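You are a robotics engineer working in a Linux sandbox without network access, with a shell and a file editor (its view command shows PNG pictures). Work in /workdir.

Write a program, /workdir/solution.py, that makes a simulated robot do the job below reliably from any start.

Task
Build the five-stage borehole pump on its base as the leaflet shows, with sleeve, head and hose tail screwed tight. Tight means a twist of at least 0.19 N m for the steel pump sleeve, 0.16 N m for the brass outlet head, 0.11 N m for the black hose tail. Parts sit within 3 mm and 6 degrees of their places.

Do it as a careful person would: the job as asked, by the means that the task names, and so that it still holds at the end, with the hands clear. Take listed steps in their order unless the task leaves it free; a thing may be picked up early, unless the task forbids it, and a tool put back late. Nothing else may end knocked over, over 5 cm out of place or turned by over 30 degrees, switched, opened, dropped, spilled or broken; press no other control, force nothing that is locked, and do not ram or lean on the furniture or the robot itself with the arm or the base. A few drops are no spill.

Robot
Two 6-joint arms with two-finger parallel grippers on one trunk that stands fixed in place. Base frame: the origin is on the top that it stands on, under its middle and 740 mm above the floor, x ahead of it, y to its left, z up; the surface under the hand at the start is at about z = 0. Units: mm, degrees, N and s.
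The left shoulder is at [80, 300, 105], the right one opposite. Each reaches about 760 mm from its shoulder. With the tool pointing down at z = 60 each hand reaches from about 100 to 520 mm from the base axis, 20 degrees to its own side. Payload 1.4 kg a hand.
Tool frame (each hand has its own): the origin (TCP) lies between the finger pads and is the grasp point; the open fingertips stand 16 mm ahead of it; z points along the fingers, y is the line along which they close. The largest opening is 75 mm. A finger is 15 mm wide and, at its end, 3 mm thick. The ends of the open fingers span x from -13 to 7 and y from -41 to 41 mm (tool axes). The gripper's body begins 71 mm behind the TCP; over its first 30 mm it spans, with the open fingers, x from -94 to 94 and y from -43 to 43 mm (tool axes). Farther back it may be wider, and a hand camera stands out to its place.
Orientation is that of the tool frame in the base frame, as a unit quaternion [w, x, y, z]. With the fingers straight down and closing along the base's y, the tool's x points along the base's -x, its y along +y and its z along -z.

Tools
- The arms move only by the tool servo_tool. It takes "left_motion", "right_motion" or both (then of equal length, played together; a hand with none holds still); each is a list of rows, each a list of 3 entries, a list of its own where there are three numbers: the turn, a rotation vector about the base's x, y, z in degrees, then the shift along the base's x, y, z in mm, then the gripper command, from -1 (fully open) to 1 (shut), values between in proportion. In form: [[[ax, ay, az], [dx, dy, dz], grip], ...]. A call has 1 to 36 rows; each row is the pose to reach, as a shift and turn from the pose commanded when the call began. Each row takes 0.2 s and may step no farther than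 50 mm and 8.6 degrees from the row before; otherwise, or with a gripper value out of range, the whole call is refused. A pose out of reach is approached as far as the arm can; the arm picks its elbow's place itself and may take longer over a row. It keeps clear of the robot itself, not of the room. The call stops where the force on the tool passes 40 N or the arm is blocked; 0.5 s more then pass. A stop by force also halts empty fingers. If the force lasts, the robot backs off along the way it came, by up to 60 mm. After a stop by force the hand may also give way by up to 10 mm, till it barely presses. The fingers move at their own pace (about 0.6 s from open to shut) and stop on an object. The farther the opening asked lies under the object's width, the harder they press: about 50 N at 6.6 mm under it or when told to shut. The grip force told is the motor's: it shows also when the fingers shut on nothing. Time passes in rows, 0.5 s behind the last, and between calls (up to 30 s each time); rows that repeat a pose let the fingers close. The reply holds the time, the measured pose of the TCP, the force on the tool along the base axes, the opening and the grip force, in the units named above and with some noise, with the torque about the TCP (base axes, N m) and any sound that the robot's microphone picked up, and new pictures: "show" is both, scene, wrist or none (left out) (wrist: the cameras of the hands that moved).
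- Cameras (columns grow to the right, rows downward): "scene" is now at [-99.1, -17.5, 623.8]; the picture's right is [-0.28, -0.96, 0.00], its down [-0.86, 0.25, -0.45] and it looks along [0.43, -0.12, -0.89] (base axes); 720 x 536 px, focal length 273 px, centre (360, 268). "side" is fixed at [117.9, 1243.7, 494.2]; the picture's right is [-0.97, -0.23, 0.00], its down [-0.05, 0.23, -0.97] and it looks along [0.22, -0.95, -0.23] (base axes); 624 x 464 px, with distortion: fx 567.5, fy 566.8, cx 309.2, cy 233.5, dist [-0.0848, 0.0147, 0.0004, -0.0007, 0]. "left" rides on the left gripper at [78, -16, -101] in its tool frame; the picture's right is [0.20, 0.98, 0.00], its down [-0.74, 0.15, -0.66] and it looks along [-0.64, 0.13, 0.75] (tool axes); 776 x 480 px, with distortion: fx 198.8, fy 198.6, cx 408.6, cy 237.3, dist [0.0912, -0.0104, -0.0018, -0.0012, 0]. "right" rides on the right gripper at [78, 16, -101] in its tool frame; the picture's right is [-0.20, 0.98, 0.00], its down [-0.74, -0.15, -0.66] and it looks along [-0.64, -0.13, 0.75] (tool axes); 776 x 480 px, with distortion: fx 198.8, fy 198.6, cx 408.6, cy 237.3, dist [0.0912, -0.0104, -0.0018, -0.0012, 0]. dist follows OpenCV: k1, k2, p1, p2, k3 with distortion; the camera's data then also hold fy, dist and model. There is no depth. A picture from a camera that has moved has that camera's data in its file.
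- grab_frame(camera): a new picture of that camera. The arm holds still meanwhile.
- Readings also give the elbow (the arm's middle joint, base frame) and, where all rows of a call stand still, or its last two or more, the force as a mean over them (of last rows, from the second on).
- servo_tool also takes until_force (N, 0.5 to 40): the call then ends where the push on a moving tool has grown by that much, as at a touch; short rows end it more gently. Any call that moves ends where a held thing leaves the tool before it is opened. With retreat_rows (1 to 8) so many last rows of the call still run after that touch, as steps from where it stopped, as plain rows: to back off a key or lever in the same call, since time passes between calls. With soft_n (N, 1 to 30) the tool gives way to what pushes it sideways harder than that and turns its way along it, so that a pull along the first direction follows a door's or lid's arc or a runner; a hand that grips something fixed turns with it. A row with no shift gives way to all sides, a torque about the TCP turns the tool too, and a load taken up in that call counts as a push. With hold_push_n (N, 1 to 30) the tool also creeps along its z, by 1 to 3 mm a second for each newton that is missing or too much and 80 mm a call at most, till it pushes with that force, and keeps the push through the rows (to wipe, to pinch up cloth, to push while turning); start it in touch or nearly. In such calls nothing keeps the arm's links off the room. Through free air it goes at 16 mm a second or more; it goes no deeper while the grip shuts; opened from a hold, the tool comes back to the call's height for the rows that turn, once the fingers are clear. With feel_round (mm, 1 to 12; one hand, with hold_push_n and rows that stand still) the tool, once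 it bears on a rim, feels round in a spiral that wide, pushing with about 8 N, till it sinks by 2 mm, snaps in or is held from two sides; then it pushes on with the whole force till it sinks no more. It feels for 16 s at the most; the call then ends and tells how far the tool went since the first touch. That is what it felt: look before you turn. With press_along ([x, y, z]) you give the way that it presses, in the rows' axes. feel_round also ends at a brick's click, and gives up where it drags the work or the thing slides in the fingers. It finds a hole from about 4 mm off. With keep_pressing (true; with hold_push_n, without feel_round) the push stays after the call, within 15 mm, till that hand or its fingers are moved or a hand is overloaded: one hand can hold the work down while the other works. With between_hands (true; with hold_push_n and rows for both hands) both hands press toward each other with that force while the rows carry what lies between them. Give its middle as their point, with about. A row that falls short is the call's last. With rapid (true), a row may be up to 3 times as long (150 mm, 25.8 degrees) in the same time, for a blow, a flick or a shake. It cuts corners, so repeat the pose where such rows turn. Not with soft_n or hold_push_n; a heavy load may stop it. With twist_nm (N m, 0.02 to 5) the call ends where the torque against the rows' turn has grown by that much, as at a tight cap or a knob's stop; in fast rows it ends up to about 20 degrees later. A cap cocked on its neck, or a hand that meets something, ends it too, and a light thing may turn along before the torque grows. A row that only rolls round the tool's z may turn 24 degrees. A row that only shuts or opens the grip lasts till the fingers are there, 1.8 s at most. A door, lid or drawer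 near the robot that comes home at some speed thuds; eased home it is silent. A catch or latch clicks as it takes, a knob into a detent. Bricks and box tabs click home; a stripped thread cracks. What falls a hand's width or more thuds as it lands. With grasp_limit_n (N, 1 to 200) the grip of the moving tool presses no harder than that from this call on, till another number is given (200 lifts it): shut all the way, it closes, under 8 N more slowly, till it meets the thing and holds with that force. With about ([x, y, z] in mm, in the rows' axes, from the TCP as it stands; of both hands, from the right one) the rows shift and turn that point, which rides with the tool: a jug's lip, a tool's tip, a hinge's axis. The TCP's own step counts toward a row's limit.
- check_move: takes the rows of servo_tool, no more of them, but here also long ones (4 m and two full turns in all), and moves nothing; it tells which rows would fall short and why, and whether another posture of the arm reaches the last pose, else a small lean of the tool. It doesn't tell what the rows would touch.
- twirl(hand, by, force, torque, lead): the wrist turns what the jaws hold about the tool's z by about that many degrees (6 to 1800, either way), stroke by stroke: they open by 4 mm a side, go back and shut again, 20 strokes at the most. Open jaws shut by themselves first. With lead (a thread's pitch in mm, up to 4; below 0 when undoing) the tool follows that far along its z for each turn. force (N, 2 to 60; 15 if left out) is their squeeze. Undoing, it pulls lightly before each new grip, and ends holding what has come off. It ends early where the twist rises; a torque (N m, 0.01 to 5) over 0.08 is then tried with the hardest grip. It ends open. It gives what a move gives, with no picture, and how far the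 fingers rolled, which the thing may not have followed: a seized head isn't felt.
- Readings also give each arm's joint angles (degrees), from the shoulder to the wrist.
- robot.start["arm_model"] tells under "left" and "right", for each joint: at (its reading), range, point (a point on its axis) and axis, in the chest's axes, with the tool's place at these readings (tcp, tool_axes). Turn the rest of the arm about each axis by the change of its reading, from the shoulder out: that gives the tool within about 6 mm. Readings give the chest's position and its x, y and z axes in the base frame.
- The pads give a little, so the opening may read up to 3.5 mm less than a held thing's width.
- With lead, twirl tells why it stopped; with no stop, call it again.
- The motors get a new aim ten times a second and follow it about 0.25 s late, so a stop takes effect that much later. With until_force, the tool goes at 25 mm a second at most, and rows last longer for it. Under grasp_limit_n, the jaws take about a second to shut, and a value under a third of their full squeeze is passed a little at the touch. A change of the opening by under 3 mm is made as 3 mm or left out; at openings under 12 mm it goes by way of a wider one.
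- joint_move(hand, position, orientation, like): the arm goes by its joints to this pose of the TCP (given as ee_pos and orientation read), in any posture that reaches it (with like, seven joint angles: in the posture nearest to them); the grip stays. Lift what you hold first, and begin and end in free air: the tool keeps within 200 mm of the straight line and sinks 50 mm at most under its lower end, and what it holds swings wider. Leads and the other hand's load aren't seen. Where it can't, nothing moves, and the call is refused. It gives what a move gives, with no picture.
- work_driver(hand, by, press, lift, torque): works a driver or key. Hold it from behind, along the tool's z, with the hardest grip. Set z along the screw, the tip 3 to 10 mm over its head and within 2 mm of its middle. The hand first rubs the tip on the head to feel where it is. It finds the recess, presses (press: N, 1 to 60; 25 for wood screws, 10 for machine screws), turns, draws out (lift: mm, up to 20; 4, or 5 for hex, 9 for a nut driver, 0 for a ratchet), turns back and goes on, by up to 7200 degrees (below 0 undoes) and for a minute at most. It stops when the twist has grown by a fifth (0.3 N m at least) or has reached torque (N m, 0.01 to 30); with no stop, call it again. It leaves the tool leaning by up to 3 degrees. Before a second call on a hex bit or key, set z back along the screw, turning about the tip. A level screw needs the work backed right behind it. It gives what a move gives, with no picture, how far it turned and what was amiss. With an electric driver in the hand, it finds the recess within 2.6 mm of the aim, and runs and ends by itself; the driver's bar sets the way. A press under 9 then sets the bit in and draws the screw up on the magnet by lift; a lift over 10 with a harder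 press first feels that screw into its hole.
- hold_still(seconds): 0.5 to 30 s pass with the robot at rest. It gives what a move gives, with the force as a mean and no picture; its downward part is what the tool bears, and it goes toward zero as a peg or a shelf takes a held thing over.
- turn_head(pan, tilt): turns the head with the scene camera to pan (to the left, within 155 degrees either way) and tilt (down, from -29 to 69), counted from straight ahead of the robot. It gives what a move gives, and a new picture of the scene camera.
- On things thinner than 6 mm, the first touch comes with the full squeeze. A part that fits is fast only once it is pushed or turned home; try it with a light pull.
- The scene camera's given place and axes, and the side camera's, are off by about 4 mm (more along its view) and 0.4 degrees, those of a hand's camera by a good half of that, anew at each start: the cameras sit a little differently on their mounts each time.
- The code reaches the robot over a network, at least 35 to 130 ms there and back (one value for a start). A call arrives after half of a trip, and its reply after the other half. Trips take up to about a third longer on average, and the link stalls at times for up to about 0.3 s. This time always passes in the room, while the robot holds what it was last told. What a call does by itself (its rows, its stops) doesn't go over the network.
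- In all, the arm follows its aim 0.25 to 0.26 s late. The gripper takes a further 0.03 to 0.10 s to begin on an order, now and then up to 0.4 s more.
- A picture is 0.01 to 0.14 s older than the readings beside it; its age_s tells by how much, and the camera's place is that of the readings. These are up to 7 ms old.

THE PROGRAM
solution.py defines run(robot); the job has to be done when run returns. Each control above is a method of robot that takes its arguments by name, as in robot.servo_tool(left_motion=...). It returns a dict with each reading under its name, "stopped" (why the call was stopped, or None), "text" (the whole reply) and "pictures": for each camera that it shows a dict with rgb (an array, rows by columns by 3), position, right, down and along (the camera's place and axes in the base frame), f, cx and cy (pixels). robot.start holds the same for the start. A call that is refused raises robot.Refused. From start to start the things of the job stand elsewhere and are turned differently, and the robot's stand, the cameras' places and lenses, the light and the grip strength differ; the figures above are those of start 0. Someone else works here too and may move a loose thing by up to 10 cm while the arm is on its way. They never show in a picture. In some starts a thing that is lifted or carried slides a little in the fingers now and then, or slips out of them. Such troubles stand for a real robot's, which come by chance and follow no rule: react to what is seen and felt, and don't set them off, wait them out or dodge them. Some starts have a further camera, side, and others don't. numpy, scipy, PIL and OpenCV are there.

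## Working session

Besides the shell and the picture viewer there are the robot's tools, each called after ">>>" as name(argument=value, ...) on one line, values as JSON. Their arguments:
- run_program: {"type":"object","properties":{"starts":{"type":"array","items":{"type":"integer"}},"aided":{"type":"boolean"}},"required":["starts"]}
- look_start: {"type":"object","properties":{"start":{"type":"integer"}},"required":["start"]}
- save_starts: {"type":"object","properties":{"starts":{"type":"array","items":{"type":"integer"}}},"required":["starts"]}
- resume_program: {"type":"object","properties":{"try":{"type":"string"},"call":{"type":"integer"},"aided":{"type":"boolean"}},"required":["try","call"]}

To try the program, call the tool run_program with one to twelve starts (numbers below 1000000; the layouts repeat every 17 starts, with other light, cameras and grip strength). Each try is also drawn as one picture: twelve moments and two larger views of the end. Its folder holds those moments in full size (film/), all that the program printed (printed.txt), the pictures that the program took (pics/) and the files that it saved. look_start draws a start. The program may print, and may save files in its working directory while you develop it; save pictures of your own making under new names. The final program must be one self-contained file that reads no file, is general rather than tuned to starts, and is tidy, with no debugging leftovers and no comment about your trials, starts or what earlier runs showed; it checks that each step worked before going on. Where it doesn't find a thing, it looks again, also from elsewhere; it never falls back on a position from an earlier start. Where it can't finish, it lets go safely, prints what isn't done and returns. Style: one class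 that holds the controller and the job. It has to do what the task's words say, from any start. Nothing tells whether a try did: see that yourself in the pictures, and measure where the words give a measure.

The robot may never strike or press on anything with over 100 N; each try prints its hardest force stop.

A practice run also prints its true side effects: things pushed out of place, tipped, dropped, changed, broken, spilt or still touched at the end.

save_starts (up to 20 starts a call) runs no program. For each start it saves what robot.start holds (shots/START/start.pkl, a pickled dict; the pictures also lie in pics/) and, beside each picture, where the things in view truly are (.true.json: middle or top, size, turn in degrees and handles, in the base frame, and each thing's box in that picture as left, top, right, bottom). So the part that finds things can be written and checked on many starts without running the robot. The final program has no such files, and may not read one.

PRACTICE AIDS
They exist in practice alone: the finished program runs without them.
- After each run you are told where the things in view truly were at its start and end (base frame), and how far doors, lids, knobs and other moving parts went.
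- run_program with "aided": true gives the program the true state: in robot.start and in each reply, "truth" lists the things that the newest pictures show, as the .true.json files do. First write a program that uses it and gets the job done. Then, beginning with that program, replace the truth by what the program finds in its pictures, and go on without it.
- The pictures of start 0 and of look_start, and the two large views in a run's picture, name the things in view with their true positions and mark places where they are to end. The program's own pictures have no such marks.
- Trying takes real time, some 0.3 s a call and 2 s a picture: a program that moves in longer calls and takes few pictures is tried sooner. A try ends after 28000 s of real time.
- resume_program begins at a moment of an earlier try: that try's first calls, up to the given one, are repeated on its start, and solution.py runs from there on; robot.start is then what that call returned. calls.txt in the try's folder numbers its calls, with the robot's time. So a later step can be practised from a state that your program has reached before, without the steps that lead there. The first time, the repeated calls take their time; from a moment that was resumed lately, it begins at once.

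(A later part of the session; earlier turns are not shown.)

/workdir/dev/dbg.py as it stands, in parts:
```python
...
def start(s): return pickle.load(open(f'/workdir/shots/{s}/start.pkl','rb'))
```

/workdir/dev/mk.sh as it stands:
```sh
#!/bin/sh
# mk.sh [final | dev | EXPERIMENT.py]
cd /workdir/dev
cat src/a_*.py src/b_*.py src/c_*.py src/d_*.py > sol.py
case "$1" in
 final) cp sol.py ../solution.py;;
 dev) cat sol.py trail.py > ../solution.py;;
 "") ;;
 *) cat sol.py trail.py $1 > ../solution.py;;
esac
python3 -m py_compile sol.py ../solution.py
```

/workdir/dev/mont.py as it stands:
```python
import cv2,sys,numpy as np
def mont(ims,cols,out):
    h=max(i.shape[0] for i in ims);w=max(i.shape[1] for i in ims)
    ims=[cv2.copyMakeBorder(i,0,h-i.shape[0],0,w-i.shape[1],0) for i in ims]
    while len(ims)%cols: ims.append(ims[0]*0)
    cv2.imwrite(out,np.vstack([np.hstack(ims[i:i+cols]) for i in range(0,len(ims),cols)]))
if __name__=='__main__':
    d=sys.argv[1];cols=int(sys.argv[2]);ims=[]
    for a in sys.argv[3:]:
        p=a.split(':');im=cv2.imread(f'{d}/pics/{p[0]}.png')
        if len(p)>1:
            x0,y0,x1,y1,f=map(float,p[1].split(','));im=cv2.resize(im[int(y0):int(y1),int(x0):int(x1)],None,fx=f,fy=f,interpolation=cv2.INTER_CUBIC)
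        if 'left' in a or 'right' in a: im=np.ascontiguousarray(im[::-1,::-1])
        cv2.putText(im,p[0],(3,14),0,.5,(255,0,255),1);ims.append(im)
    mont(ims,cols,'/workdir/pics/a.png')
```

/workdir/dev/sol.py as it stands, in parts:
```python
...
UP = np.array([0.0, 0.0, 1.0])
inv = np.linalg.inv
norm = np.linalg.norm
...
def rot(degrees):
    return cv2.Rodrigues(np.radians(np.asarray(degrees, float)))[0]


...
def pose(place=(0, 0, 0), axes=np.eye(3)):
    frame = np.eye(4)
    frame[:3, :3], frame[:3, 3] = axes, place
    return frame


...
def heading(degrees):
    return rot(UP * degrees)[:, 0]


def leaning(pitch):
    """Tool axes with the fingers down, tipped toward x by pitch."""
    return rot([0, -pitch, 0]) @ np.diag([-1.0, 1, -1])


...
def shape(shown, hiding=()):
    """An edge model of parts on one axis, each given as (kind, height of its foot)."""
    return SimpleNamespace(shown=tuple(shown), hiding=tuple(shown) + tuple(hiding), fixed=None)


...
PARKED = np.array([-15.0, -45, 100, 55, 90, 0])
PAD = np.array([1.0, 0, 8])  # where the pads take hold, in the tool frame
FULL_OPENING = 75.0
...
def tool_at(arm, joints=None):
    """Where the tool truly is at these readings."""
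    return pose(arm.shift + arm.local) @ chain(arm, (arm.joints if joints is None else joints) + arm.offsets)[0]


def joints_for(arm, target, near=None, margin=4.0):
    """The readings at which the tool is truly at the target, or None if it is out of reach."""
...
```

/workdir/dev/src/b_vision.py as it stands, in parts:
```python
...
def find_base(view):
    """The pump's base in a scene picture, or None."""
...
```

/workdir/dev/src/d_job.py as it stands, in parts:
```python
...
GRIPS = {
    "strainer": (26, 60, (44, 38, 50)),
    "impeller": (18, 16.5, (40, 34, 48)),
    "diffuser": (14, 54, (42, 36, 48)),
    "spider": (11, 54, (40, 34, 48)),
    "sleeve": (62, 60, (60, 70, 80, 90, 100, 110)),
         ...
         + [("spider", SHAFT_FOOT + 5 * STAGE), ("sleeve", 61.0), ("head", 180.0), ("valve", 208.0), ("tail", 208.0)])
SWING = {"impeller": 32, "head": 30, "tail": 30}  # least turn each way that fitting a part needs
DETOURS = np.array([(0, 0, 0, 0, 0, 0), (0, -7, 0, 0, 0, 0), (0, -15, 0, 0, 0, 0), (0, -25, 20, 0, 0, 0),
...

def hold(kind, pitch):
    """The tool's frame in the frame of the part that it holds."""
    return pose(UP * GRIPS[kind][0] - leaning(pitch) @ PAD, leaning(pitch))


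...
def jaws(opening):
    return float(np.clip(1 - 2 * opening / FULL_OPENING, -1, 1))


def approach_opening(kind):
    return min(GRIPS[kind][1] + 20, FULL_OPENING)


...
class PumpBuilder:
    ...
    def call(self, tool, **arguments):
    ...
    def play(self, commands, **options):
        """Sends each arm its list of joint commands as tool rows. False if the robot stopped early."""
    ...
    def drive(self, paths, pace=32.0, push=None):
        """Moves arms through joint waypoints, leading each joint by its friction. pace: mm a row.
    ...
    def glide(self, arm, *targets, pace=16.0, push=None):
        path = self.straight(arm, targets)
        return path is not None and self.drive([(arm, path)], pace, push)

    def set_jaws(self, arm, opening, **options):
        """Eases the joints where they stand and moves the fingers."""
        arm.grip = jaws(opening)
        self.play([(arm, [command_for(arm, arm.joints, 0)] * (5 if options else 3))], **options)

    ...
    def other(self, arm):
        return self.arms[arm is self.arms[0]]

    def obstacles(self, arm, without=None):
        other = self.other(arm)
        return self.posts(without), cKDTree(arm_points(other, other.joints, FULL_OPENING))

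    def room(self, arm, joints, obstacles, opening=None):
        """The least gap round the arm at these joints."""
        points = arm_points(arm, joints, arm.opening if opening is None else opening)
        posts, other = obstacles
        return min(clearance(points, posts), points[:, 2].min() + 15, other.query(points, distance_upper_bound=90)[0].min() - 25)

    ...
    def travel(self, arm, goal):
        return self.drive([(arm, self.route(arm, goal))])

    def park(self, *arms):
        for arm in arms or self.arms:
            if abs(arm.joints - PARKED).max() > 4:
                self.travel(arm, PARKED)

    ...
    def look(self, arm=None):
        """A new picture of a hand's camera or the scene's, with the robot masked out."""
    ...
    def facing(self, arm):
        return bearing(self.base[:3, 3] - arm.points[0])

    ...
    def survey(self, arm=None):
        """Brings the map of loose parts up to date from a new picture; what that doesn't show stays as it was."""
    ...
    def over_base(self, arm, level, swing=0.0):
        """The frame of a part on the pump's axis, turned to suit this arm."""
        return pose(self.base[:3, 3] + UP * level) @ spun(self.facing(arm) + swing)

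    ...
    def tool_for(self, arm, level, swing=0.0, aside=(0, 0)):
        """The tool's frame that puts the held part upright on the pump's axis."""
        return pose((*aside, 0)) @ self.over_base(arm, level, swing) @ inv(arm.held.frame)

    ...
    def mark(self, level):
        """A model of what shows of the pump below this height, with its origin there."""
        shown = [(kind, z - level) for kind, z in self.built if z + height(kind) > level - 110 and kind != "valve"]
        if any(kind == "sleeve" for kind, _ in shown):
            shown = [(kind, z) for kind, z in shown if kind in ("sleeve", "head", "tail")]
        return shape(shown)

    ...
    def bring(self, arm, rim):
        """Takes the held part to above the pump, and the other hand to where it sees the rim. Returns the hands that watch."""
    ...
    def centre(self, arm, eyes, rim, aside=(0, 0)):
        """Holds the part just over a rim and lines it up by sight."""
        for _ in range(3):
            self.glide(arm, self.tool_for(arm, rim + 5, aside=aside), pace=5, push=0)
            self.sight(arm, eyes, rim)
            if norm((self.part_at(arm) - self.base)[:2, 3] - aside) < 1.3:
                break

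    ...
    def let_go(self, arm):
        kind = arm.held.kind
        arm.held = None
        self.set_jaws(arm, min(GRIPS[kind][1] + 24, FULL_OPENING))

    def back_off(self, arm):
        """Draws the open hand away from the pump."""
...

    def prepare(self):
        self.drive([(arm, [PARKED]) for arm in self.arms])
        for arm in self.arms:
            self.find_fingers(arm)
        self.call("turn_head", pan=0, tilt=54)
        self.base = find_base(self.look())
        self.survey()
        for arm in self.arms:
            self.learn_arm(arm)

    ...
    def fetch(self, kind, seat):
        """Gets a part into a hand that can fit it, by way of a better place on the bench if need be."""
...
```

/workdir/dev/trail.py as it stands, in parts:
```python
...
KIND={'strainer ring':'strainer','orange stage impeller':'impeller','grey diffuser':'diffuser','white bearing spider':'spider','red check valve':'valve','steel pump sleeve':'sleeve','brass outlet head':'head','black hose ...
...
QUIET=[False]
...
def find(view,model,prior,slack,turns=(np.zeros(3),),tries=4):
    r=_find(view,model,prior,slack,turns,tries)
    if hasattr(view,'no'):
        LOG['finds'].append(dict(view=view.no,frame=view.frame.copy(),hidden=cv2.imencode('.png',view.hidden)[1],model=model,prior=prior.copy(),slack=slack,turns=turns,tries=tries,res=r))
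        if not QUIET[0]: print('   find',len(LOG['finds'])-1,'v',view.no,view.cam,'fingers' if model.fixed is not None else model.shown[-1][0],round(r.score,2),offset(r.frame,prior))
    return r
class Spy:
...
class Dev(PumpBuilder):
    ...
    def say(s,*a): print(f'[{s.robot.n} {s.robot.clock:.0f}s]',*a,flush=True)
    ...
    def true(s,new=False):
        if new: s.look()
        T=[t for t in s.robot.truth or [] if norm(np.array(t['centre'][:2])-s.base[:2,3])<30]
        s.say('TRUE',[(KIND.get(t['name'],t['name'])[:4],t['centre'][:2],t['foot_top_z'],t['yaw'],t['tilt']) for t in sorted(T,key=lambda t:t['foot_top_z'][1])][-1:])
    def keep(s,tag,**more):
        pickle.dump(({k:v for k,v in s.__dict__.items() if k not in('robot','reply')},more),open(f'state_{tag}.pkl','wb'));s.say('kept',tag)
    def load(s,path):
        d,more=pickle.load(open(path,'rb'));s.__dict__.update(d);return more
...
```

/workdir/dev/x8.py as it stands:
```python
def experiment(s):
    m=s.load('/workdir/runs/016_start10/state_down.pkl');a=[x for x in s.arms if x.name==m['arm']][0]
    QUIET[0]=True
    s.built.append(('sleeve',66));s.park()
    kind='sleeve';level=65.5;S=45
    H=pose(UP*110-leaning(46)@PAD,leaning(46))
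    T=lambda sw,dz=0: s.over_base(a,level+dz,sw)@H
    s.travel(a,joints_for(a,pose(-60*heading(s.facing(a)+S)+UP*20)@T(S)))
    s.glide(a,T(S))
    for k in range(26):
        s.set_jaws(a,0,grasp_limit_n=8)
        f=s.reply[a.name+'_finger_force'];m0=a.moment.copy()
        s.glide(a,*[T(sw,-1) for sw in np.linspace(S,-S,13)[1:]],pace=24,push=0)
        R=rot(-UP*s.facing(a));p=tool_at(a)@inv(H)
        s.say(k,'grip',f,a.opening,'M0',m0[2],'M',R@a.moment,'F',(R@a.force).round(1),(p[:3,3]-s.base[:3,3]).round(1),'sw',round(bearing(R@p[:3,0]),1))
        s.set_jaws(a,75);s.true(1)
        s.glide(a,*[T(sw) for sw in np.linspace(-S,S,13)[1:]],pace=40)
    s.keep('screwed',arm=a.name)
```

>>> resume_program(try="016_start10", call=507, aided=true)

```text
start 10: the program crashed; ended at 925 s after 0 calls; force stops 0; side effects: none; picture: runs/017_start10/film.png
truly, at the start (base frame, mm): strainer ring middle [432.0, 223.0, 15.0], turned 180.0 degrees; orange stage impeller middle [194.0, -96.0, 9.0], turned -2.0 degrees; grey diffuser middle [375.0, -97.0, 10.0], turned 55.0 degrees; orange stage impeller middle [345.0, 168.0, 9.0], turned 151.0 degrees; grey diffuser middle [502.0, -70.0, 10.0], turned -82.0 degrees; orange stage impeller middle [291.0, 71.0, 9.0], turned -180.0 degrees; grey diffuser middle [468.0, 46.0, 10.0], turned 12.0 degrees; orange stage impeller middle [186.0, 212.0, 9.0], turned -156.0 degrees; grey diffuser middle [475.0, 130.0, 10.0], turned -27.0 degrees; orange stage impeller middle [269.0, 282.0, 9.0], turned -29.0 degrees; grey diffuser middle [308.0, -234.0, 10.0], turned 123.0 degrees; white bearing spider middle [408.0, 489.0, 6.0], turned -94.0 degrees; red check valve middle [626.0, -147.0, 13.0],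 turned -6.0 degrees; steel pump sleeve middle [582.0, 451.0, 30.0], turned -86.0 degrees; brass outlet head middle [556.0, -321.0, 19.0], turned -81.0 degrees; black hose tail middle [438.0, -273.0, 23.0], turned 122.0 degrees
truly, at the end (base frame, mm): strainer ring middle [370.0, 80.0, 47.0], turned 159.0 degrees; orange stage impeller middle [370.0, 80.0, 100.0], turned 31.0 degrees; orange stage impeller middle [370.0, 80.0, 138.0], turned -150.0 degrees; grey diffuser middle [370.0, 80.0, 81.0], turned -86.0 degrees; grey diffuser middle [370.0, 81.0, 119.0], turned -29.0 degrees; orange stage impeller middle [370.0, 80.0, 119.0], turned -150.0 degrees; grey diffuser middle [370.0, 81.0, 100.0], turned -11.0 degrees; orange stage impeller middle [370.0, 80.0, 81.0], turned -90.0 degrees; grey diffuser middle [370.0, 80.0, 138.0], turned 162.0 degrees; white bearing spider middle [370.0, 80.0, 173.0], turned -157.0 degrees; red check valve middle [626.0, -147.0, 13.0], turned -6.0 degrees; steel pump sleeve middle [370.0, 80.0, 130.0], turned 172.0 degrees; brass outlet head middle [556.0, -321.0, 19.0], turned -81.0 degrees; black hose tail middle [438.0, -273.0, 23.0], turned 122.0 degrees; borehole pump leaflet middle [665.0, 123.0, 133.0], turned -92.0 degrees; red bearing bracket middle [700.0, -350.0, 20.0], turned -70.0 degrees
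Traceback (most recent call last):
  File "solution.py", line 1365, in run
    d=Dev(Spy(robot));t=time.time();c=time.process_time()
  File "solution.py", line 720, in __init__
    self.arms = [make_arm(name, robot.start) for name in ("left", "right")]
                 ~~~~~~~~^^^^^^^^^^^^^^^^^^^
  File "solution.py", line 540, in make_arm
    arm.mount = inv(chain(arm, arm.joints)[0]) @ make_view(start["pictures"][name]).frame
                                                           ~~~~~~~~~~~~~~~~~^^^^^^
KeyError: 'left'
```

```bash
cd /workdir/dev; python3 - <<'E'
t=open('trail.py').read()
t=t.replace("    d=Dev(Spy(robot));t=time.time()","""    if 'left' in (robot.start.get('pictures') or {}) and robot.start.get('clock',0)<1: d=Dev(Spy(robot))
    else: d=Dev.__new__(Dev);d.robot=Spy(robot);d.reply=robot.start
    t=time.time()""")
open('trail.py','w').write(t)
E
./mk.sh x8.py
```

```text
(no output)
```

>>> resume_program(try="016_start10", call=507, aided=true)

```text
start 10: the program ran to its end; ended at 1255 s after 134 calls; force stops 0; side effects: none; picture: runs/018_start10/film.png
truly, at the start (base frame, mm): strainer ring middle [432.0, 223.0, 15.0], turned 180.0 degrees; orange stage impeller middle [194.0, -96.0, 9.0], turned -2.0 degrees; grey diffuser middle [375.0, -97.0, 10.0], turned 55.0 degrees; orange stage impeller middle [345.0, 168.0, 9.0], turned 151.0 degrees; grey diffuser middle [502.0, -70.0, 10.0], turned -82.0 degrees; orange stage impeller middle [291.0, 71.0, 9.0], turned -180.0 degrees; grey diffuser middle [468.0, 46.0, 10.0], turned 12.0 degrees; orange stage impeller middle [186.0, 212.0, 9.0], turned -156.0 degrees; grey diffuser middle [475.0, 130.0, 10.0], turned -27.0 degrees; orange stage impeller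 middle [269.0, 282.0, 9.0], turned -29.0 degrees; grey diffuser middle [308.0, -234.0, 10.0], turned 123.0 degrees; white bearing spider middle [408.0, 489.0, 6.0], turned -94.0 degrees; red check valve middle [626.0, -147.0, 13.0], turned -6.0 degrees; steel pump sleeve middle [582.0, 451.0, 30.0], turned -86.0 degrees; brass outlet head middle [556.0, -321.0, 19.0], turned -81.0 degrees; black hose tail middle [438.0, -273.0, 23.0], turned 122.0 degrees
truly, at the end (base frame, mm):
```

```bash
cd /workdir; cut -c1-175 runs/018_start10/out.txt | sed 's/(.slee., //' | paste - - | cut -c1-230 | head -40
```

```text
[6 944s]   glide l [ -4.4   5.5 178.9] tilt  F [-2.1 -1.   0.2] [ 0.09 -0.02  0.03] o 59.9	[6 944s] 0 grip 14.8 59.9 M0 -0.03 M [ 0.09 -0.02  0.03] F [-2.1 -1.   0.2] [-0.7  3.5 62.5] sw -45.0
[8 946s] TRUE [[370.0, 80.0], [67.0, 194.0], 84.0, 180)]	[11 956s]   glide l [ -4.6   5.5 179.9] tilt  F [-2.  -1.  -0.2] [ 0.13 -0.08  0.04] o 59.9
[11 956s] 1 grip 15.2 59.9 M0 0.06 M [ 0.13 -0.08  0.04] F [-2.  -1.  -0.2] [-0.8  3.3 63.6] sw -44.6	[13 958s] TRUE []
[16 969s]   glide l [ -3.7   4.8 179.7] tilt  F [-1.3 -0.8  0.3] [ 0.18 -0.09  0.07] o 60.0	[16 969s] 2 grip 10.2 60.0 M0 0.05 M [ 0.18 -0.09  0.07] F [-1.3 -0.8  0.3] [-0.9  2.  63.4] sw -44.7
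[18 970s] TRUE [[370.0, 80.0], [66.0, 193.0], -92.0, 180)]	[21 981s]   glide l [ -4.1   5.1 180.2] tilt  F [-0.7 -1.1 -0.9] [ 0.06 -0.03  0.05] o 60.0
[21 981s] 3 grip 15.3 60.0 M0 0.01 M [ 0.06 -0.03  0.05] F [-0.7 -1.1 -0.9] [-1.3  2.9 63.9] sw -44.4	[23 982s] TRUE []
[26 994s]   glide l [ -4.1   5.  179.7] tilt  F [-2.5 -1.2  0.7] [ 0.13 -0.17  0.06] o 59.9	[26 994s] 4 grip 20.3 59.9 M0 0.07 M [ 0.13 -0.17  0.06] F [-2.5 -1.2  0.7] [-1.   1.8 63.4] sw -45.0
[28 995s] TRUE [[370.0, 80.0], [65.0, 192.0], 94.0, 180)]	[31 1006s]   glide l [ -4.    5.1 180.9] tilt  F [-4.1 -0.4  0.5] [ 0.19 -0.1   0.13] o 59.9
[31 1006s] 5 grip 15.9 59.9 M0 0.03 M [ 0.19 -0.1   0.13] F [-4.1 -0.4  0.5] [-1.   2.7 64.5] sw -44.8	[33 1007s] TRUE [[370.0, 80.0], [65.0, 192.0], 6.0, 180)]
[36 1018s]   glide l [ -3.8   5.  180.4] tilt  F [-2.5  0.1 -0.5] [ 0.11 -0.11  0.08] o 60.0	[36 1018s] 6 grip 15.7 60.0 M0 0.02 M [ 0.11 -0.11  0.08] F [-2.5  0.1 -0.5] [-0.5  1.7 64.1] sw -44.5
[38 1019s] TRUE [[370.0, 80.0], [64.0, 191.0], -82.0, 180)]	[41 1030s]   glide l [ -3.6   4.9 180. ] tilt  F [-1.  -2.  -1.1] [ 0.09 -0.01  0.05] o 60.2
[41 1030s] 7 grip 10.3 60.2 M0 0.04 M [ 0.09 -0.01  0.05] F [-1.  -2.  -1.1] [-0.8  1.7 63.7] sw -44.0	[43 1031s] TRUE [[370.0, 80.0], [64.0, 191.0], -170.0, 180)]
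[46 1043s]   glide l [ -3.4   4.7 180.4] tilt  F [-2.7 -1.7  0.4] [ 0.17 -0.1   0.06] o 60.1	[46 1043s] 8 grip 10.7 60.1 M0 0.05 M [ 0.17 -0.1   0.06] F [-2.7 -1.7  0.4] [-1.   1.6 64. ] sw -44.8
[48 1044s] TRUE [[370.0, 80.0], [64.0, 191.0], 102.0, 180)]	[51 1055s]   glide l [ -4.2   5.2 179.8] tilt  F [-2.7 -1.8 -0.4] [ 0.16 -0.09  0.04] o 60.0
[51 1055s] 9 grip 20.6 60.0 M0 0.02 M [ 0.16 -0.09  0.04] F [-2.7 -1.8 -0.4] [-1.1  3.  63.4] sw -44.6	[53 1056s] TRUE []
[56 1067s]   glide l [ -3.9   5.2 179.8] tilt  F [-1.7 -0.8  0.4] [ 0.15 -0.14  0.1 ] o 59.9	[56 1067s] 10 grip 16.1 59.9 M0 -0.01 M [ 0.15 -0.14  0.1 ] F [-1.7 -0.8  0.4] [-0.9  2.8 63.4] sw -44.8
[58 1068s] TRUE [[370.0, 80.0], [63.0, 190.0], -73.0, 180)]	[61 1079s]   glide l [ -3.6   4.7 179.9] tilt  F [-2.5 -0.8  0.9] [ 0.14 -0.19  0.1 ] o 59.9
[61 1079s] 11 grip 15.7 59.9 M0 0.04 M [ 0.14 -0.19  0.1 ] F [-2.5 -0.8  0.9] [-0.7  2.  63.6] sw -44.3	[63 1080s] TRUE [[370.0, 80.0], [63.0, 190.0], -162.0, 180)]
[66 1091s]   glide l [ -1.9   3.5 181.2] tilt  F [-0.5 -2.  -0.9] [ 0.11 -0.01  0.23] o 60.0	[66 1091s] 12 grip 9.8 60.0 M0 0.06 M [ 0.11 -0.01  0.23] F [-0.5 -2.  -0.9] [-0.9 -1.1 64.9] sw -44.3
[68 1092s] TRUE [[370.0, 80.0], [62.0, 189.0], 178.0, 180)]	[71 1103s]   glide l [ -1.6   3.3 181. ] tilt  F [-1.6 -1.8 -1.1] [ 0.11 -0.01  0.19] o 59.9
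[71 1103s] 13 grip 15.6 59.9 M0 0.01 M [ 0.11 -0.01  0.19] F [-1.6 -1.8 -1.1] [-0.5 -2.  64.8] sw -44.4	[73 1105s] TRUE [[370.0, 80.0], [62.0, 189.0], 176.0, 180)]
[76 1116s]   glide l [ -1.3   2.5 181.2] tilt  F [-0.4 -2.7 -0.1] [ 0.1  -0.02  0.13] o 60.0	[76 1116s] 14 grip 10.3 60.0 M0 0.18 M [ 0.1  -0.02  0.13] F [-0.4 -2.7 -0.1] [-0.9 -3.3 65. ] sw -44.5
[78 1117s] TRUE [[370.0, 80.0], [62.0, 189.0], 174.0, 180)]	[81 1128s]   glide l [ -0.9   2.4 181.8] tilt  F [-0.3 -2.2  0.4] [ 0.09 -0.01  0.18] o 60.1
[81 1128s] 15 grip 20.7 60.1 M0 0.03 M [ 0.09 -0.01  0.18] F [-0.3 -2.2  0.4] [ 0.  -3.6 65.5] sw -44.2	[83 1129s] TRUE [[370.0, 80.0], [62.0, 189.0], 172.0, 180)]
[86 1140s]   glide l [ -0.9   2.5 181.6] tilt  F [-0.5 -1.3 -0.2] [ 0.11 -0.04  0.21] o 60.2	[86 1140s] 16 grip 20.2 60.2 M0 0.01 M [ 0.11 -0.04  0.21] F [-0.5 -1.3 -0.2] [-0.4 -3.2 65.4] sw -44.5
[88 1141s] TRUE [[370.0, 80.0], [62.0, 189.0], 171.0, 180)]	[91 1152s]   glide l [ -1.    2.4 181.6] tilt  F [-1.3 -1.7  0. ] [ 0.1  -0.04  0.2 ] o 60.2
[91 1152s] 17 grip 20.2 60.2 M0 0.08 M [ 0.1  -0.04  0.2 ] F [-1.3 -1.7  0. ] [-0.2 -3.2 65.3] sw -44.5	[93 1153s] TRUE []
[96 1164s]   glide l [ -1.    2.6 181.8] tilt  F [-0.2 -2.3  0.1] [ 0.08 -0.02  0.19] o 60.2	[96 1164s] 18 grip 19.9 60.2 M0 0.05 M [ 0.08 -0.02  0.19] F [-0.2 -2.3  0.1] [-0.2 -3.9 65.6] sw -44.5
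[98 1165s] TRUE []	[101 1176s]   glide l [ -1.6   3.1 181.8] tilt  F [-0.5 -1.7  0.2] [ 0.1  -0.04  0.15] o 60.2
[101 1176s] 19 grip 20.3 60.2 M0 -0.03 M [ 0.1  -0.04  0.15] F [-0.5 -1.7  0.2] [-0.2 -2.5 65.6] sw -44.4	[103 1177s] TRUE [[370.0, 80.0], [62.0, 189.0], 171.0, 180)]
[106 1188s]   glide l [ -1.6   3.  181.7] tilt  F [-0.9 -1.9  0.2] [ 0.13 -0.02  0.2 ] o 60.2	[106 1188s] 20 grip 21.0 60.2 M0 -0.03 M [ 0.13 -0.02  0.2 ] F [-0.9 -1.9  0.2] [-0.4 -2.2 65.5] sw -44.6
[108 1189s] TRUE [[370.0, 80.0], [62.0, 189.0], 171.0, 180)]	[111 1200s]   glide l [ -1.4   3.2 181.8] tilt  F [-1.8 -2.4  0. ] [ 0.17 -0.09  0.19] o 60.3
[111 1200s] 21 grip 20.1 60.3 M0 0.13 M [ 0.17 -0.09  0.19] F [-1.8 -2.4  0. ] [-0.3 -2.5 65.5] sw -44.4	[113 1202s] TRUE []
[116 1213s]   glide l [ -1.2   3.  181.5] tilt  F [-1.2 -1.6 -1. ] [ 0.11 -0.04  0.18] o 60.2	[116 1213s] 22 grip 15.6 60.2 M0 -0.06 M [ 0.11 -0.04  0.18] F [-1.2 -1.6 -1. ] [-0.6 -2.2 65.2] sw -44.5
[118 1214s] TRUE []	[121 1225s]   glide l [ -0.8   2.6 182. ] tilt  F [-0.2 -2.  -0.5] [ 0.09 -0.05  0.21] o 60.2
[121 1225s] 23 grip 4.0 60.2 M0 -0.02 M [ 0.09 -0.05  0.21] F [-0.2 -2.  -0.5] [-0.2 -3.4 65.7] sw -44.3	[123 1226s] TRUE []
[126 1237s]   glide l [ -1.6   3.  181.8] tilt  F [-0.8 -2.  -0.6] [ 0.12 -0.04  0.19] o 60.2	[126 1237s] 24 grip 10.4 60.2 M0 -0.04 M [ 0.12 -0.04  0.19] F [-0.8 -2.  -0.6] [-0.8 -2.9 65.6] sw -44.6
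[128 1238s] TRUE []	[131 1249s]   glide l [ -0.3   2.2 182.3] tilt  F [-0.5 -3.   0.5] [ 0.11 -0.05  0.18] o 60.2
[131 1249s] 25 grip 20.3 60.2 M0 0.0 M [ 0.11 -0.05  0.18] F [-0.5 -3.   0.5] [-0.1 -4.3 66. ] sw -44.7	[133 1251s] TRUE []
[134 1255s] kept screwed	real 340 cpu 3
```

```bash
cd /workdir/dev
ls ../runs/018_start10; python3 - <<'E'
p='src/d_job.py';t=open(p).read()
def rep(a,b):
    global t
    assert t.count(a)==1,(t.count(a),a)
    t=t.replace(a,b)
rep('''def hold(kind, pitch):
    """The tool's frame in the frame of the part that it holds."""
    return pose(UP * GRIPS[kind][0] - leaning(pitch) @ PAD, leaning(pitch))
''','''def hold(kind, pitch, pads=None):
    """The tool's frame in the frame of the part that it holds."""
    return pose(UP * (pads or GRIPS[kind][0]) - leaning(pitch) @ PAD, leaning(pitch))
''')
rep('''SWING = {''','''# How each threaded part is turned: the pads' height, a squeeze (N) that slips before the thread is harmed,
# and the twist (N m) that counts as tight.
THREADS = {"sleeve": (108, 15, 0.19), "head": (37, 22, 0.16), "tail": (35, 24, 0.11)}
THREAD_RUN = 5.0
THREAD_TURNS = 3.0
SWING = {''')
rep('''    def prepare(self):''','''    # ------------------------------------------------------------ screwing

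    def reach_round(self, arm, kind, level, grip, swing):
        """Brings the open hand round a part that sits on the pump."""
        gate, tool = self.base @ pose(UP * level), self.over_base(arm, level, swing) @ grip
        joints = joints_for(arm, pose(UP * 6 - 50 * heading(self.facing(arm) + swing)) @ tool, margin=2)
        arm.grip = jaws(FULL_OPENING)
        if joints is None or not self.travel(arm, joints):
            raise RuntimeError("the hand can't get to it")
        seen = find(self.look(arm), self.mark(level), gate, [3, 3, 3, 0.5, 0.5, 0.01], tries=8)
        if seen.score > 0.3:
            arm.local = arm.local + (gate - seen.frame)[:3, 3]
        arm.grip = jaws(approach_opening(kind))
        self.glide(arm, tool, pace=10)

    def stroke_plan(self, kind, level):
        """The arm, hold and swing that turn the part farthest in one stroke."""
        for swing in (50, 42, 34, 26):
            for arm in sorted(self.arms, key=lambda arm: norm(arm.points[0] - self.base[:3, 3])):
                for pitch in (46, 52, 58):
                    grip = hold(kind, pitch, THREADS[kind][0])
                    ends = [self.over_base(arm, level + 6, turn) @ grip for turn in (-swing, 0, swing)]
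                    if all(joints_for(arm, tool, margin=6) is not None for tool in ends):
                        return arm, grip, swing
        raise RuntimeError("no hand can turn it")

    def arc(self, arm, grip, level, first, last, **options):
        return self.glide(arm, *[self.over_base(arm, level, turn) @ grip for turn in np.linspace(first, last, 15)[1:]], **options)

    def screw(self, kind, seat):
        """Turns the part down stroke by stroke, with a squeeze that slips a good way past the twist asked for."""
        _, squeeze, tight = THREADS[kind]
        self.park()
        arm, grip, swing = self.stroke_plan(kind, seat + THREAD_RUN)
        self.reach_round(arm, kind, seat + THREAD_RUN, grip, swing)
        turns, firm = 0.0, 0
        while firm < 3 and turns < THREAD_TURNS + 4:
            level = seat + THREAD_RUN * max(1 - turns / THREAD_TURNS, 0)
            if turns:
                self.arc(arm, grip, level, -swing, swing, pace=40)
            self.set_jaws(arm, 0, grasp_limit_n=squeeze)
            self.arc(arm, grip, level - 1, swing, -swing, pace=30, push=0)
            self.play([(arm, [arm.aim] * 4)])
            twist = arm.moment[2] + np.cross(tool_at(arm)[:3, 3] - self.base[:3, 3], arm.force)[2] / 1000
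            firm += twist > 1.6 * tight
            turns += swing / 180
            if turns > THREAD_TURNS + 0.5 and twist < 1.6 * tight:
                squeeze *= 1.15
            self.set_jaws(arm, approach_opening(kind))
            self.stroke_note(arm, grip, level, squeeze, twist, turns)
        self.set_jaws(arm, FULL_OPENING, grasp_limit_n=200)
        self.back_off(arm)
        return firm >= 3

    def prepare(self):''')
open(p,'w').write(t)
E
cat >> trail.py <<'E'
def _note(s,arm,grip,level,squeeze,twist,turns):
    if getattr(s,'watch',0): s.look()
    T=[t for t in s.robot.truth or [] if norm(np.array(t['centre'][:2])-s.base[:2,3])<30] if getattr(s,'watch',0) else []
    T=[t for t in T if KIND.get(t['name'])==s.built[-1][0]]
    s.say(f'  stroke {turns:.2f} sq {squeeze:.0f} tw {twist:.2f}',((tool_at(arm)@inv(grip))[:3,3]-s.base[:3,3]).round(1),*[(t['centre'][:2],t['foot_top_z'],t['yaw'],t['tilt']) for t in T])
Dev.stroke_note=_note
E
cat > x9.py <<'E'
def experiment(s):
    m=s.load('/workdir/runs/016_start10/state_down.pkl')
    QUIET[0]=True
    s.built.append(('sleeve',65.5))
    s.say(s.screw('sleeve',60.5));s.built[-1]=('sleeve',60.5);s.keep('sleeve');s.true(1)
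    a=s.fetch('head',180);QUIET[0]=False;s.verbose=1
    top=s.top();eyes=s.bring(a,top);s.keep('over',arm=a.name)
    s.centre(a,eyes,top,-heading(s.facing(a))[:2]);s.true(0)
    s.glide(a,s.tool_for(a,top-12,aside=-heading(s.facing(a))[:2]),pace=3,push=0);s.true(1)
    s.let_go(a);s.back_off(a);s.true(1);s.look(a);s.look(s.other(a));s.keep('head_on')
    s.verbose=0;s.watch=1;s.built.append(('head',183));s.say(s.screw('head',178));s.true(1);s.keep('head')
E
./mk.sh x9.py
```

```text
calls.txt
film
film.png
log.pkl
out.txt
pics
printed.txt
solution.py
state_screwed.pkl
```

>>> resume_program(try="016_start10", call=507, aided=true)

```text
start 10: the program ran to its end; ended at 1613 s after 282 calls; force stops 0; side effects: none; picture: runs/019_start10/film.png
truly, at the start (base frame, mm): strainer ring middle [432.0, 223.0, 15.0], turned 180.0 degrees; orange stage impeller middle [194.0, -96.0, 9.0], turned -2.0 degrees; grey diffuser middle [375.0, -97.0, 10.0], turned 55.0 degrees; orange stage impeller middle [345.0, 168.0, 9.0], turned 151.0 degrees; grey diffuser middle [502.0, -70.0, 10.0], turned -82.0 degrees; orange stage impeller middle [291.0, 71.0, 9.0], turned -180.0 degrees; grey diffuser middle [468.0, 46.0, 10.0], turned 12.0 degrees; orange stage impeller middle [186.0, 212.0, 9.0], turned -156.0 degrees; grey diffuser middle [475.0, 130.0, 10.0], turned -27.0 degrees; orange stage impeller middle [269.0, 282.0, 9.0], turned -29.0 degrees; grey diffuser middle [308.0, -234.0, 10.0], turned 123.0 degrees; white bearing spider middle [408.0, 489.0, 6.0], turned -94.0 degrees; red check valve middle [626.0, -147.0, 13.0], turned -6.0 degrees; steel pump sleeve middle [582.0, 451.0, 30.0], turned -86.0 degrees; brass outlet head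 middle [556.0, -321.0, 19.0], turned -81.0 degrees; black hose tail middle [438.0, -273.0, 23.0], turned 122.0 degrees
truly, at the end (base frame, mm): strainer ring middle [370.0, 80.0, 47.0], turned 159.0 degrees; red check valve middle [626.0, -147.0, 13.0], turned -6.0 degrees; steel pump sleeve middle [370.0, 80.0, 126.0], turned 171.0 degrees; brass outlet head middle [370.0, 80.0, 200.0], turned -3.0 degrees; black hose tail middle [438.0, -273.0, 23.0], turned 122.0 degrees; borehole pump leaflet middle [665.0, 123.0, 133.0], turned -92.0 degrees
```

```bash
cd /workdir; cut -c1-150 runs/019_start10/out.txt | head -90; cat runs/019_start10/printed.txt | head
```

```text
[7 946s]   glide l [ -2.7   3.9 178.6] tilt  F [-2.9 -1.4  0.1] [ 0.18 -0.27  0.05] o 59.9
[9 948s]   stroke 0.28 sq 15 tw 0.06 [-0.3  0.5 64.8]
[12 960s]   glide l [ -3.7   5.1 176.9] tilt  F [-1.5 -1.9  0.1] [ 0.18 -0.08  0.09] o 59.9
[14 963s]   stroke 0.56 sq 15 tw 0.06 [-2.1  2.4 62.8]
[17 975s]   glide l [ -3.5   4.9 176.8] tilt  F [-1.9 -1.  -0.4] [ 0.16 -0.12  0.07] o 59.8
[19 978s]   stroke 0.83 sq 15 tw 0.06 [-0.5  1.4 62.1]
[22 990s]   glide l [ -3.2   4.5 176.5] tilt  F [-2.3 -1.9  0.1] [ 0.16 -0.07  0.04] o 59.8
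[24 992s]   stroke 1.11 sq 15 tw 0.05 [-1.3  1.2 62. ]
[27 1004s]   glide l [ -3.5   5.  176.7] tilt  F [-3.  -0.6  0.4] [ 0.09 -0.23  0.04] o 59.8
[29 1007s]   stroke 1.39 sq 15 tw 0.06 [-1.   1.4 61.9]
[32 1019s]   glide l [ -3.1   4.5 175.5] tilt  F [-2.9 -0.7  0.3] [ 0.15 -0.22  0.08] o 60.0
[34 1021s]   stroke 1.67 sq 15 tw 0.06 [-0.8  1.2 61.4]
[37 1033s]   glide l [ -3.2   4.5 175.4] tilt  F [-1.2 -0.5 -0.5] [ 0.14 -0.15  0.08] o 59.9
[39 1036s]   stroke 1.94 sq 15 tw 0.06 [-1.7  1.1 61.5]
[42 1048s]   glide l [ -3.    4.4 175.2] tilt  F [-2.4 -1.3  0.3] [ 0.15 -0.17  0.07] o 59.9
[44 1051s]   stroke 2.22 sq 15 tw 0.05 [-1.5  0.6 61.7]
[47 1063s]   glide l [ -3.3   4.3 174.8] tilt  F [-2.6 -2.1 -0.1] [ 0.27 -0.19  0.06] o 59.7
[49 1065s]   stroke 2.50 sq 15 tw 0.08 [-2.2  1.6 61.2]
[52 1077s]   glide l [ -3.5   4.9 174.6] tilt  F [-2.8 -1.7  0. ] [ 0.26 -0.26  0.07] o 59.7
[54 1080s]   stroke 2.78 sq 15 tw 0.07 [-1.2  1.1 60.3]
[57 1092s]   glide l [ -1.9   3.1 173.5] tilt  F [-2.1 -3.2 -0.5] [ 0.29 -0.11  0.32] o 59.8
[59 1094s]   stroke 3.06 sq 15 tw 0.34 [-2.2 -0.3 59.3]
[62 1106s]   glide l [ -1.1   2.3 174.7] tilt  F [-0.9 -2.3  0.2] [ 0.2  -0.1   0.34] o 59.8
[64 1109s]   stroke 3.33 sq 15 tw 0.27 [-2.8 -2.  60.1]
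[67 1121s]   glide l [ -1.2   2.5 174.3] tilt  F [-0.6 -2.6  0.1] [ 0.16 -0.08  0.23] o 59.8
[69 1124s]   stroke 3.61 sq 15 tw 0.31 [-1.2 -1.5 60. ]
[72 1135s]   glide l [ -0.7   2.1 174.6] tilt  F [-1.6 -3.2  0.4] [ 0.18 -0.12  0.26] o 59.9
[74 1138s]   stroke 3.89 sq 17 tw 0.28 [-2.7 -2.2 60.4]
[77 1150s]   glide l [ -0.9   2.2 174.5] tilt  F [-1.  -1.8 -0.4] [ 0.14 -0.06  0.24] o 59.7
[79 1152s]   stroke 4.17 sq 20 tw 0.24 [-2.1 -2.1 61.1]
[82 1165s]   glide l [ -0.9   2.2 174.6] tilt  F [-1.7 -3.2 -0.1] [ 0.23 -0.07  0.33] o 59.8
[84 1167s]   stroke 4.44 sq 20 tw 0.34 [-1.3 -2.4 60.6]
[86 1171s] True
[86 1171s] kept sleeve
[87 1171s] TRUE []
[89 1176s] == pick head right 44 27 [ 566. -320.] up 1.42
[91 1180s] PICK FAILED 74.8
[93 1184s] == pick head right 44 29 [ 599. -263.] up 1.41
[99 1194s]   glide r [-122.4 -382.7   38.9] tilt  F [-0.1 -0.1  0.4] [ 0.05  0.   -0.02] o 52.8
[101 1197s]   glide r [-125.4 -383.6   -1.5] tilt [ 1.5 -0.1] F [-0.7  0.7 -5.6] [-0.01 -0.01  0.02] o 33.1
   find 4 v 7 right head 0.4 [-0.8  -0.42 -0.8   0.06  1.27 -0.06]
   find 5 v 8 right head 0.43 [ 1.79 -0.34  0.28  0.02  0.65 -0.02]
   find 6 v 9 right head 0.4 [ 0.21 -0.15 -0.49 -0.03  0.52  0.04]
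   find 7 v 9 right sleeve 0.63 [ 2.55 -1.01  3.42  0.29  0.    0.  ]
   find 8 v 10 left head 0.52 [-1.65  1.69 -7.4  -1.42 -0.87 -0.  ]
   find 9 v 10 left sleeve 0.67 [-0.46  0.5  -0.96  0.33 -0.09  0.  ]
[109 1209s]   sight True [ 0.2  2.5 -5.5] held [30.4  0.  32.7] -47.5
[109 1209s] kept over
[110 1212s]   glide r [ -0.2  -1.1 189.3] tilt [ 0.5 -0.2] F [ 2.2 -0.1 -1.4] [-0.01  0.02 -0.04] o 33.0
   find 10 v 11 right head 0.43 [ 0.18 -0.27 -0.07  0.03 -0.93 -0.03]
   find 11 v 11 right sleeve 0.63 [ 0.88  1.19 -2.42  0.4   0.15  0.  ]
   find 12 v 12 left head 0.51 [ 1.04 -2.5  -0.7  -0.98  0.75  0.  ]
   find 13 v 12 left sleeve 0.68 [-0.64  0.17 -1.75  0.6   0.13  0.  ]
[112 1212s]   sight True [-0.7  2.4 -3.8] held [30.2  0.  33. ] -48.0
[112 1212s] TRUE [('head', [371.0, 79.0], [192.0, 231.0], -23.0, 1)]
[113 1215s]   glide r [  0.5   1.2 184.6] tilt [-1.3 -0.3] F [-0.   1.3  0.1] [-0.    0.08 -0.04] o 33.0
[114 1215s] TRUE [('head', [371.0, 79.0], [186.0, 226.0], -23.0, 1)]
[117 1219s] TRUE [('head', [369.0, 80.0], [181.0, 219.0], -23.0, 0)]
[119 1219s] kept head_on
   find 14 v 17 left head 0.57 [ 0.87  2.41 -1.38 -0.22  0.   -0.  ]
[129 1242s]   stroke 0.28 sq 22 tw 0.07 [ -2.4  -2.2 181.5] ([370.0, 80.0], [181.0, 219.0], -121.0, 0)
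[135 1256s]   stroke 0.56 sq 22 tw 0.05 [ -2.3  -3.3 181.6] ([370.0, 80.0], [181.0, 219.0], 140.0, 0)
[141 1271s]   stroke 0.83 sq 22 tw 0.05 [ -2.7  -3.5 181.7] ([370.0, 81.0], [181.0, 219.0], 45.0, 0)
[147 1286s]   stroke 1.11 sq 22 tw 0.07 [ -2.6  -2.7 181.5] ([370.0, 81.0], [181.0, 219.0], -45.0, 0)
[153 1301s]   stroke 1.39 sq 22 tw 0.10 [ -1.8  -2.1 181.7] ([370.0, 81.0], [181.0, 219.0], -136.0, 0)
[159 1315s]   stroke 1.67 sq 22 tw 0.11 [ -2.2  -2.3 181.6] ([370.0, 81.0], [181.0, 219.0], 134.0, 0)
[165 1330s]   stroke 1.94 sq 22 tw 0.13 [ -2.4  -2.6 181.9] ([370.0, 81.0], [181.0, 219.0], 44.0, 0)
[171 1345s]   stroke 2.22 sq 22 tw 0.03 [ -2.4  -3.4 181.7] ([370.0, 81.0], [181.0, 219.0], -48.0, 0)
[177 1359s]   stroke 2.50 sq 22 tw 0.13 [ -1.3  -2.7 181.5] ([370.0, 81.0], [181.0, 219.0], -148.0, 0)
[183 1374s]   stroke 2.78 sq 22 tw 0.07 [ -2.3  -2.7 181.3] ([370.0, 81.0], [181.0, 219.0], 119.0, 0)
[189 1389s]   stroke 3.06 sq 22 tw 0.12 [ -2.4  -4.4 181.9] ([370.0, 81.0], [181.0, 219.0], 28.0, 0)
[195 1403s]   stroke 3.33 sq 22 tw 0.09 [ -2.6  -4.6 181.7] ([370.0, 81.0], [181.0, 219.0], -72.0, 0)
[201 1418s]   stroke 3.61 sq 25 tw 0.07 [ -2.4  -4.2 181.7] ([370.0, 81.0], [181.0, 219.0], -164.0, 0)
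[207 1432s]   stroke 3.89 sq 29 tw -0.02 [ -1.4  -3.2 181.2] ([371.0, 80.0], [181.0, 219.0], 104.0, 0)
[213 1447s]   stroke 4.17 sq 33 tw 0.08 [ -2.   -4.2 181.8] ([370.0, 81.0], [181.0, 219.0], 9.0, 0)
[219 1462s]   stroke 4.44 sq 38 tw 0.12 [ -2.4  -5.2 180.9] ([370.0, 81.0], [181.0, 219.0], -91.0, 0)
[225 1476s]   stroke 4.72 sq 44 tw 0.11 [ -3.   -4.6 181.1] ([370.0, 81.0], [181.0, 219.0], 168.0, 0)
[231 1491s]   stroke 5.00 sq 51 tw 0.07 [ -2.7  -3.6 181.4] ([370.0, 81.0], [181.0, 219.0], 72.0, 0)
[237 1506s]   stroke 5.28 sq 59 tw 0.04 [ -2.1  -5.2 181.8] ([370.0, 80.0], [181.0, 219.0], -29.0, 0)
[243 1520s]   stroke 5.56 sq 67 tw 0.02 [ -2.7  -5.5 180.5] ([370.0, 80.0], [181.0, 219.0], -128.0, 0)
[249 1535s]   stroke 5.83 sq 77 tw 0.06 [ -2.6  -6.  181.2] ([370.0, 80.0], [181.0, 219.0], 133.0, 0)
[255 1550s]   stroke 6.11 sq 89 tw 0.05 [ -1.9  -4.8 181.5] ([370.0, 80.0], [181.0, 219.0], 34.0, 0)
[261 1564s]   stroke 6.39 sq 102 tw 0.03 [ -2.1  -4.1 181.7] ([370.0, 80.0], [181.0, 219.0], -64.0, 0)
[267 1579s]   stroke 6.67 sq 118 tw 0.03 [ -2.4  -5.  181.1] ([370.0, 80.0], [181.0, 219.0], -164.0, 0)
[273 1594s]   stroke 6.94 sq 135 tw 0.02 [ -2.2  -5.6 182.1] ([370.0, 80.0], [181.0, 219.0], 97.0, 0)
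[279 1608s]   stroke 7.22 sq 156 tw 0.05 [ -2.3  -4.7 180. ] ([370.0, 80.0], [181.0, 219.0], -3.0, 0)
[280 1610s] GLIDE FAILED
[281 1613s] False
[282 1613s] TRUE [('head', [370.0, 80.0], [181.0, 219.0], -3.0, 0)]
[282 1613s] kept head
```

```bash
cd /workdir/dev
export OMP_NUM_THREADS=1; ls ../pics | head -30; ls ../runs/019_start10/film; python3 show.py 019_start10 3 480 v10:130:195 v12:110:195 v15:110:195; cp ../pics/a.png ../pics/b.png; python3 show.py 016_start10 2 480 f266:200 f267:200;  python3 -c "
import cv2,numpy as np
a,b=cv2.imread('../pics/b.png'),cv2.imread('../pics/a.png');b=np.pad(b,((0,0),(0,a.shape[1]-b.shape[1]),(0,0)));cv2.imwrite('../pics/a.png',np.vstack([a,b]))"
```

```text
a.png
b.png
d_diffuser.png
d_head.png
d_impeller.png
d_spider.png
d_strainer.png
d_tail.png
d_valve.png
m0.png
m1.png
m2.png
00_925s.png
01_1027s.png
02_1176s.png
03_1219s.png
04_1286s.png
05_1330s.png
06_1389s.png
07_1432s.png
08_1491s.png
09_1535s.png
10_1594s.png
11_1613s.png
```

View /workdir/pics/a.png

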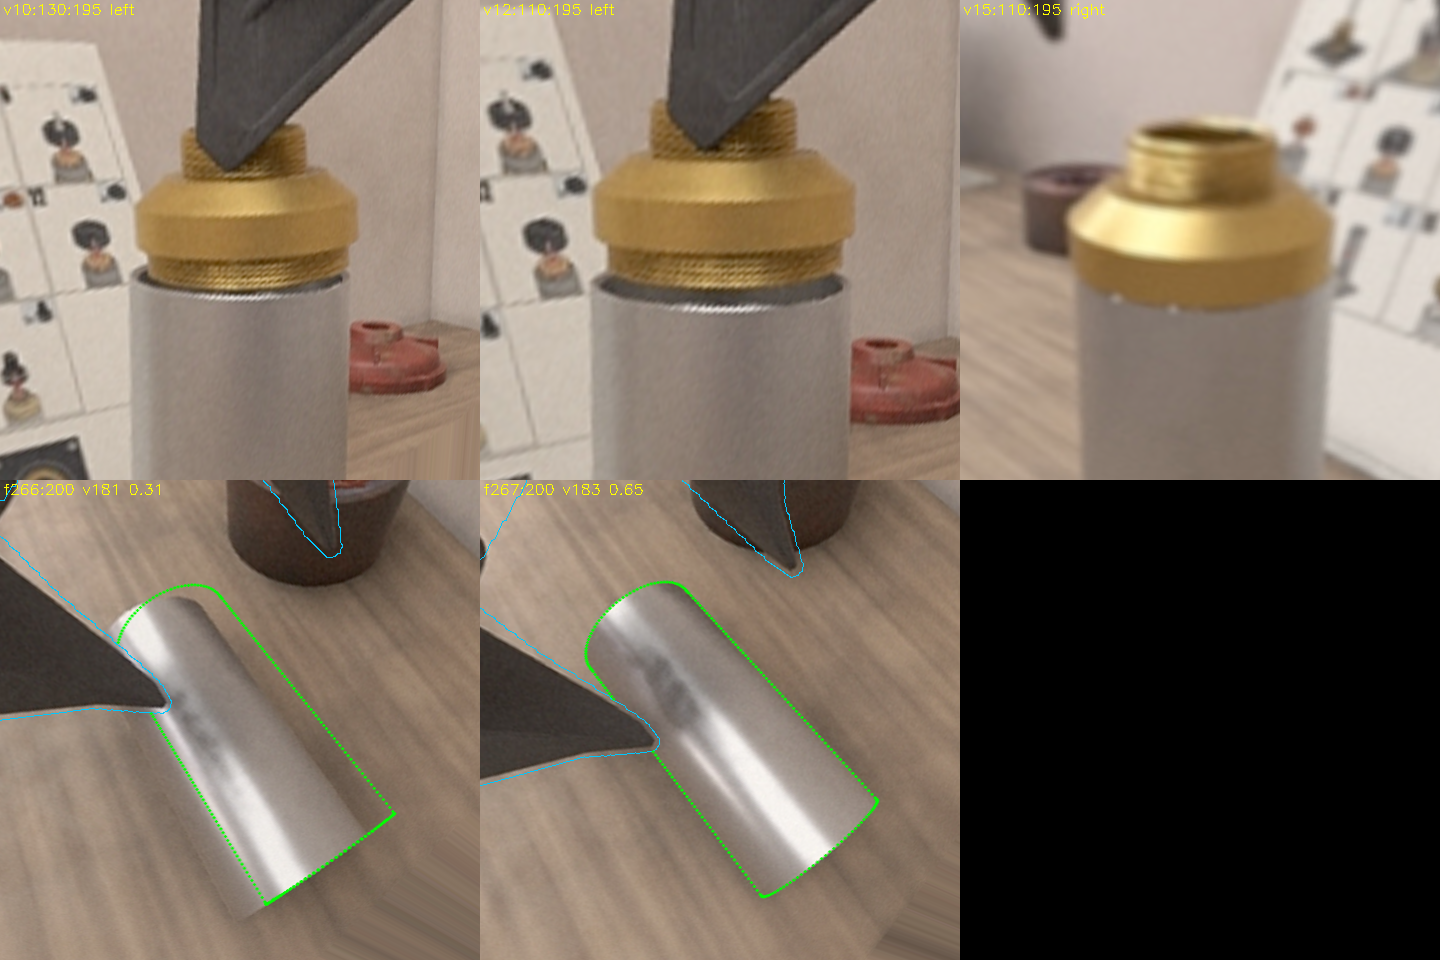

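```bash
cd /workdir/dev; cat > x10.py <<'E'
def experiment(s):
    QUIET[0]=True;s.jpg=0
    s.drive([(arm, [PARKED]) for arm in s.arms])
    s.call("turn_head", pan=0, tilt=40);v=s.look()
    T={t['name']:t for t in s.robot.truth};s.say([ (n,t['centre'],t['size'],t['yaw'],t['tilt']) for n,t in T.items() if 'leaf' in n or 'sleeve' in n])
    s.base=find_base(v);s.survey()
    c=np.array([t['centre'] for n,t in T.items() if 'leaf' in n][0])
    a=s.arms[0 if c[1]>0 else 1]
    for dy,z in((0,150),(-45,130),(45,130)):
        for p in (35,45,55):
            j=joints_for(a,pose([c[0]-125,c[1]+dy,z],rot(UP*(25*np.sign(c[1])*0))@leaning(p)))
            if j is not None: s.travel(a,j);s.look(a);break
    s.park()
    t=T['steel pump sleeve'];c=np.array(t['centre'])*[1,1,0]
    a=s.arms[0 if c[1]>0 else 1]
    for az in (t['yaw'],t['yaw']+180):
        for da in (0,25,-25,45,-45):
            j=joints_for(a,pose(c-70*heading(az+da)+UP*110,rot(UP*(az+da))@leaning(25)))
            if j is not None and s.room(a,j,s.obstacles(a))>20: s.travel(a,j);s.look(a);s.say('end',az,da);break
E
./mk.sh x10.py; grep -h -o '"name": "borehole pump leaflet", "centre": [^]]*]' ../shots/*/pics/000_scene.true.json | head -20; cat ../shots/4/pics/000_scene.true.json | python3 -c "
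import json,sys
print([t for t in json.load(sys.stdin)['things'] if 'sleeve' in t['name']])"; for n in 0 1 2 3 5 6 7; do cat ../shots/$n/pics/000_scene.true.json | python3 -c "
import json,sys
print([(t['centre'],t['size'],t['yaw'],t['tilt']) for t in json.load(sys.stdin)['things'] if 'sleeve' in t['name']])"; done
```

```text
[{'name': 'steel pump sleeve', 'centre': [398.0, 28.0, 64.0], 'size': [60.0, 60.0, 127.0], 'yaw': -76.0, 'tilt': 0, 'foot_top_z': [0.0, 127.0], 'box': [286, 244, 320, 301]}]
[([240.0, -19.0, 30.0], [60.0, 60.0, 127.0], -163.0, 90)]
[([359.0, 363.0, 30.0], [60.0, 60.0, 127.0], 35.0, 90)]
[([456.0, 92.0, 30.0], [60.0, 60.0, 127.0], 29.0, 90)]
[([323.0, 277.0, 30.0], [60.0, 60.0, 127.0], -140.0, 90)]
[([463.0, 19.0, 30.0], [60.0, 60.0, 127.0], 90.0, 90)]
[([163.0, 170.0, 30.0], [60.0, 60.0, 127.0], -122.0, 90)]
[([465.0, 19.0, 30.0], [60.0, 60.0, 127.0], -69.0, 90)]
```

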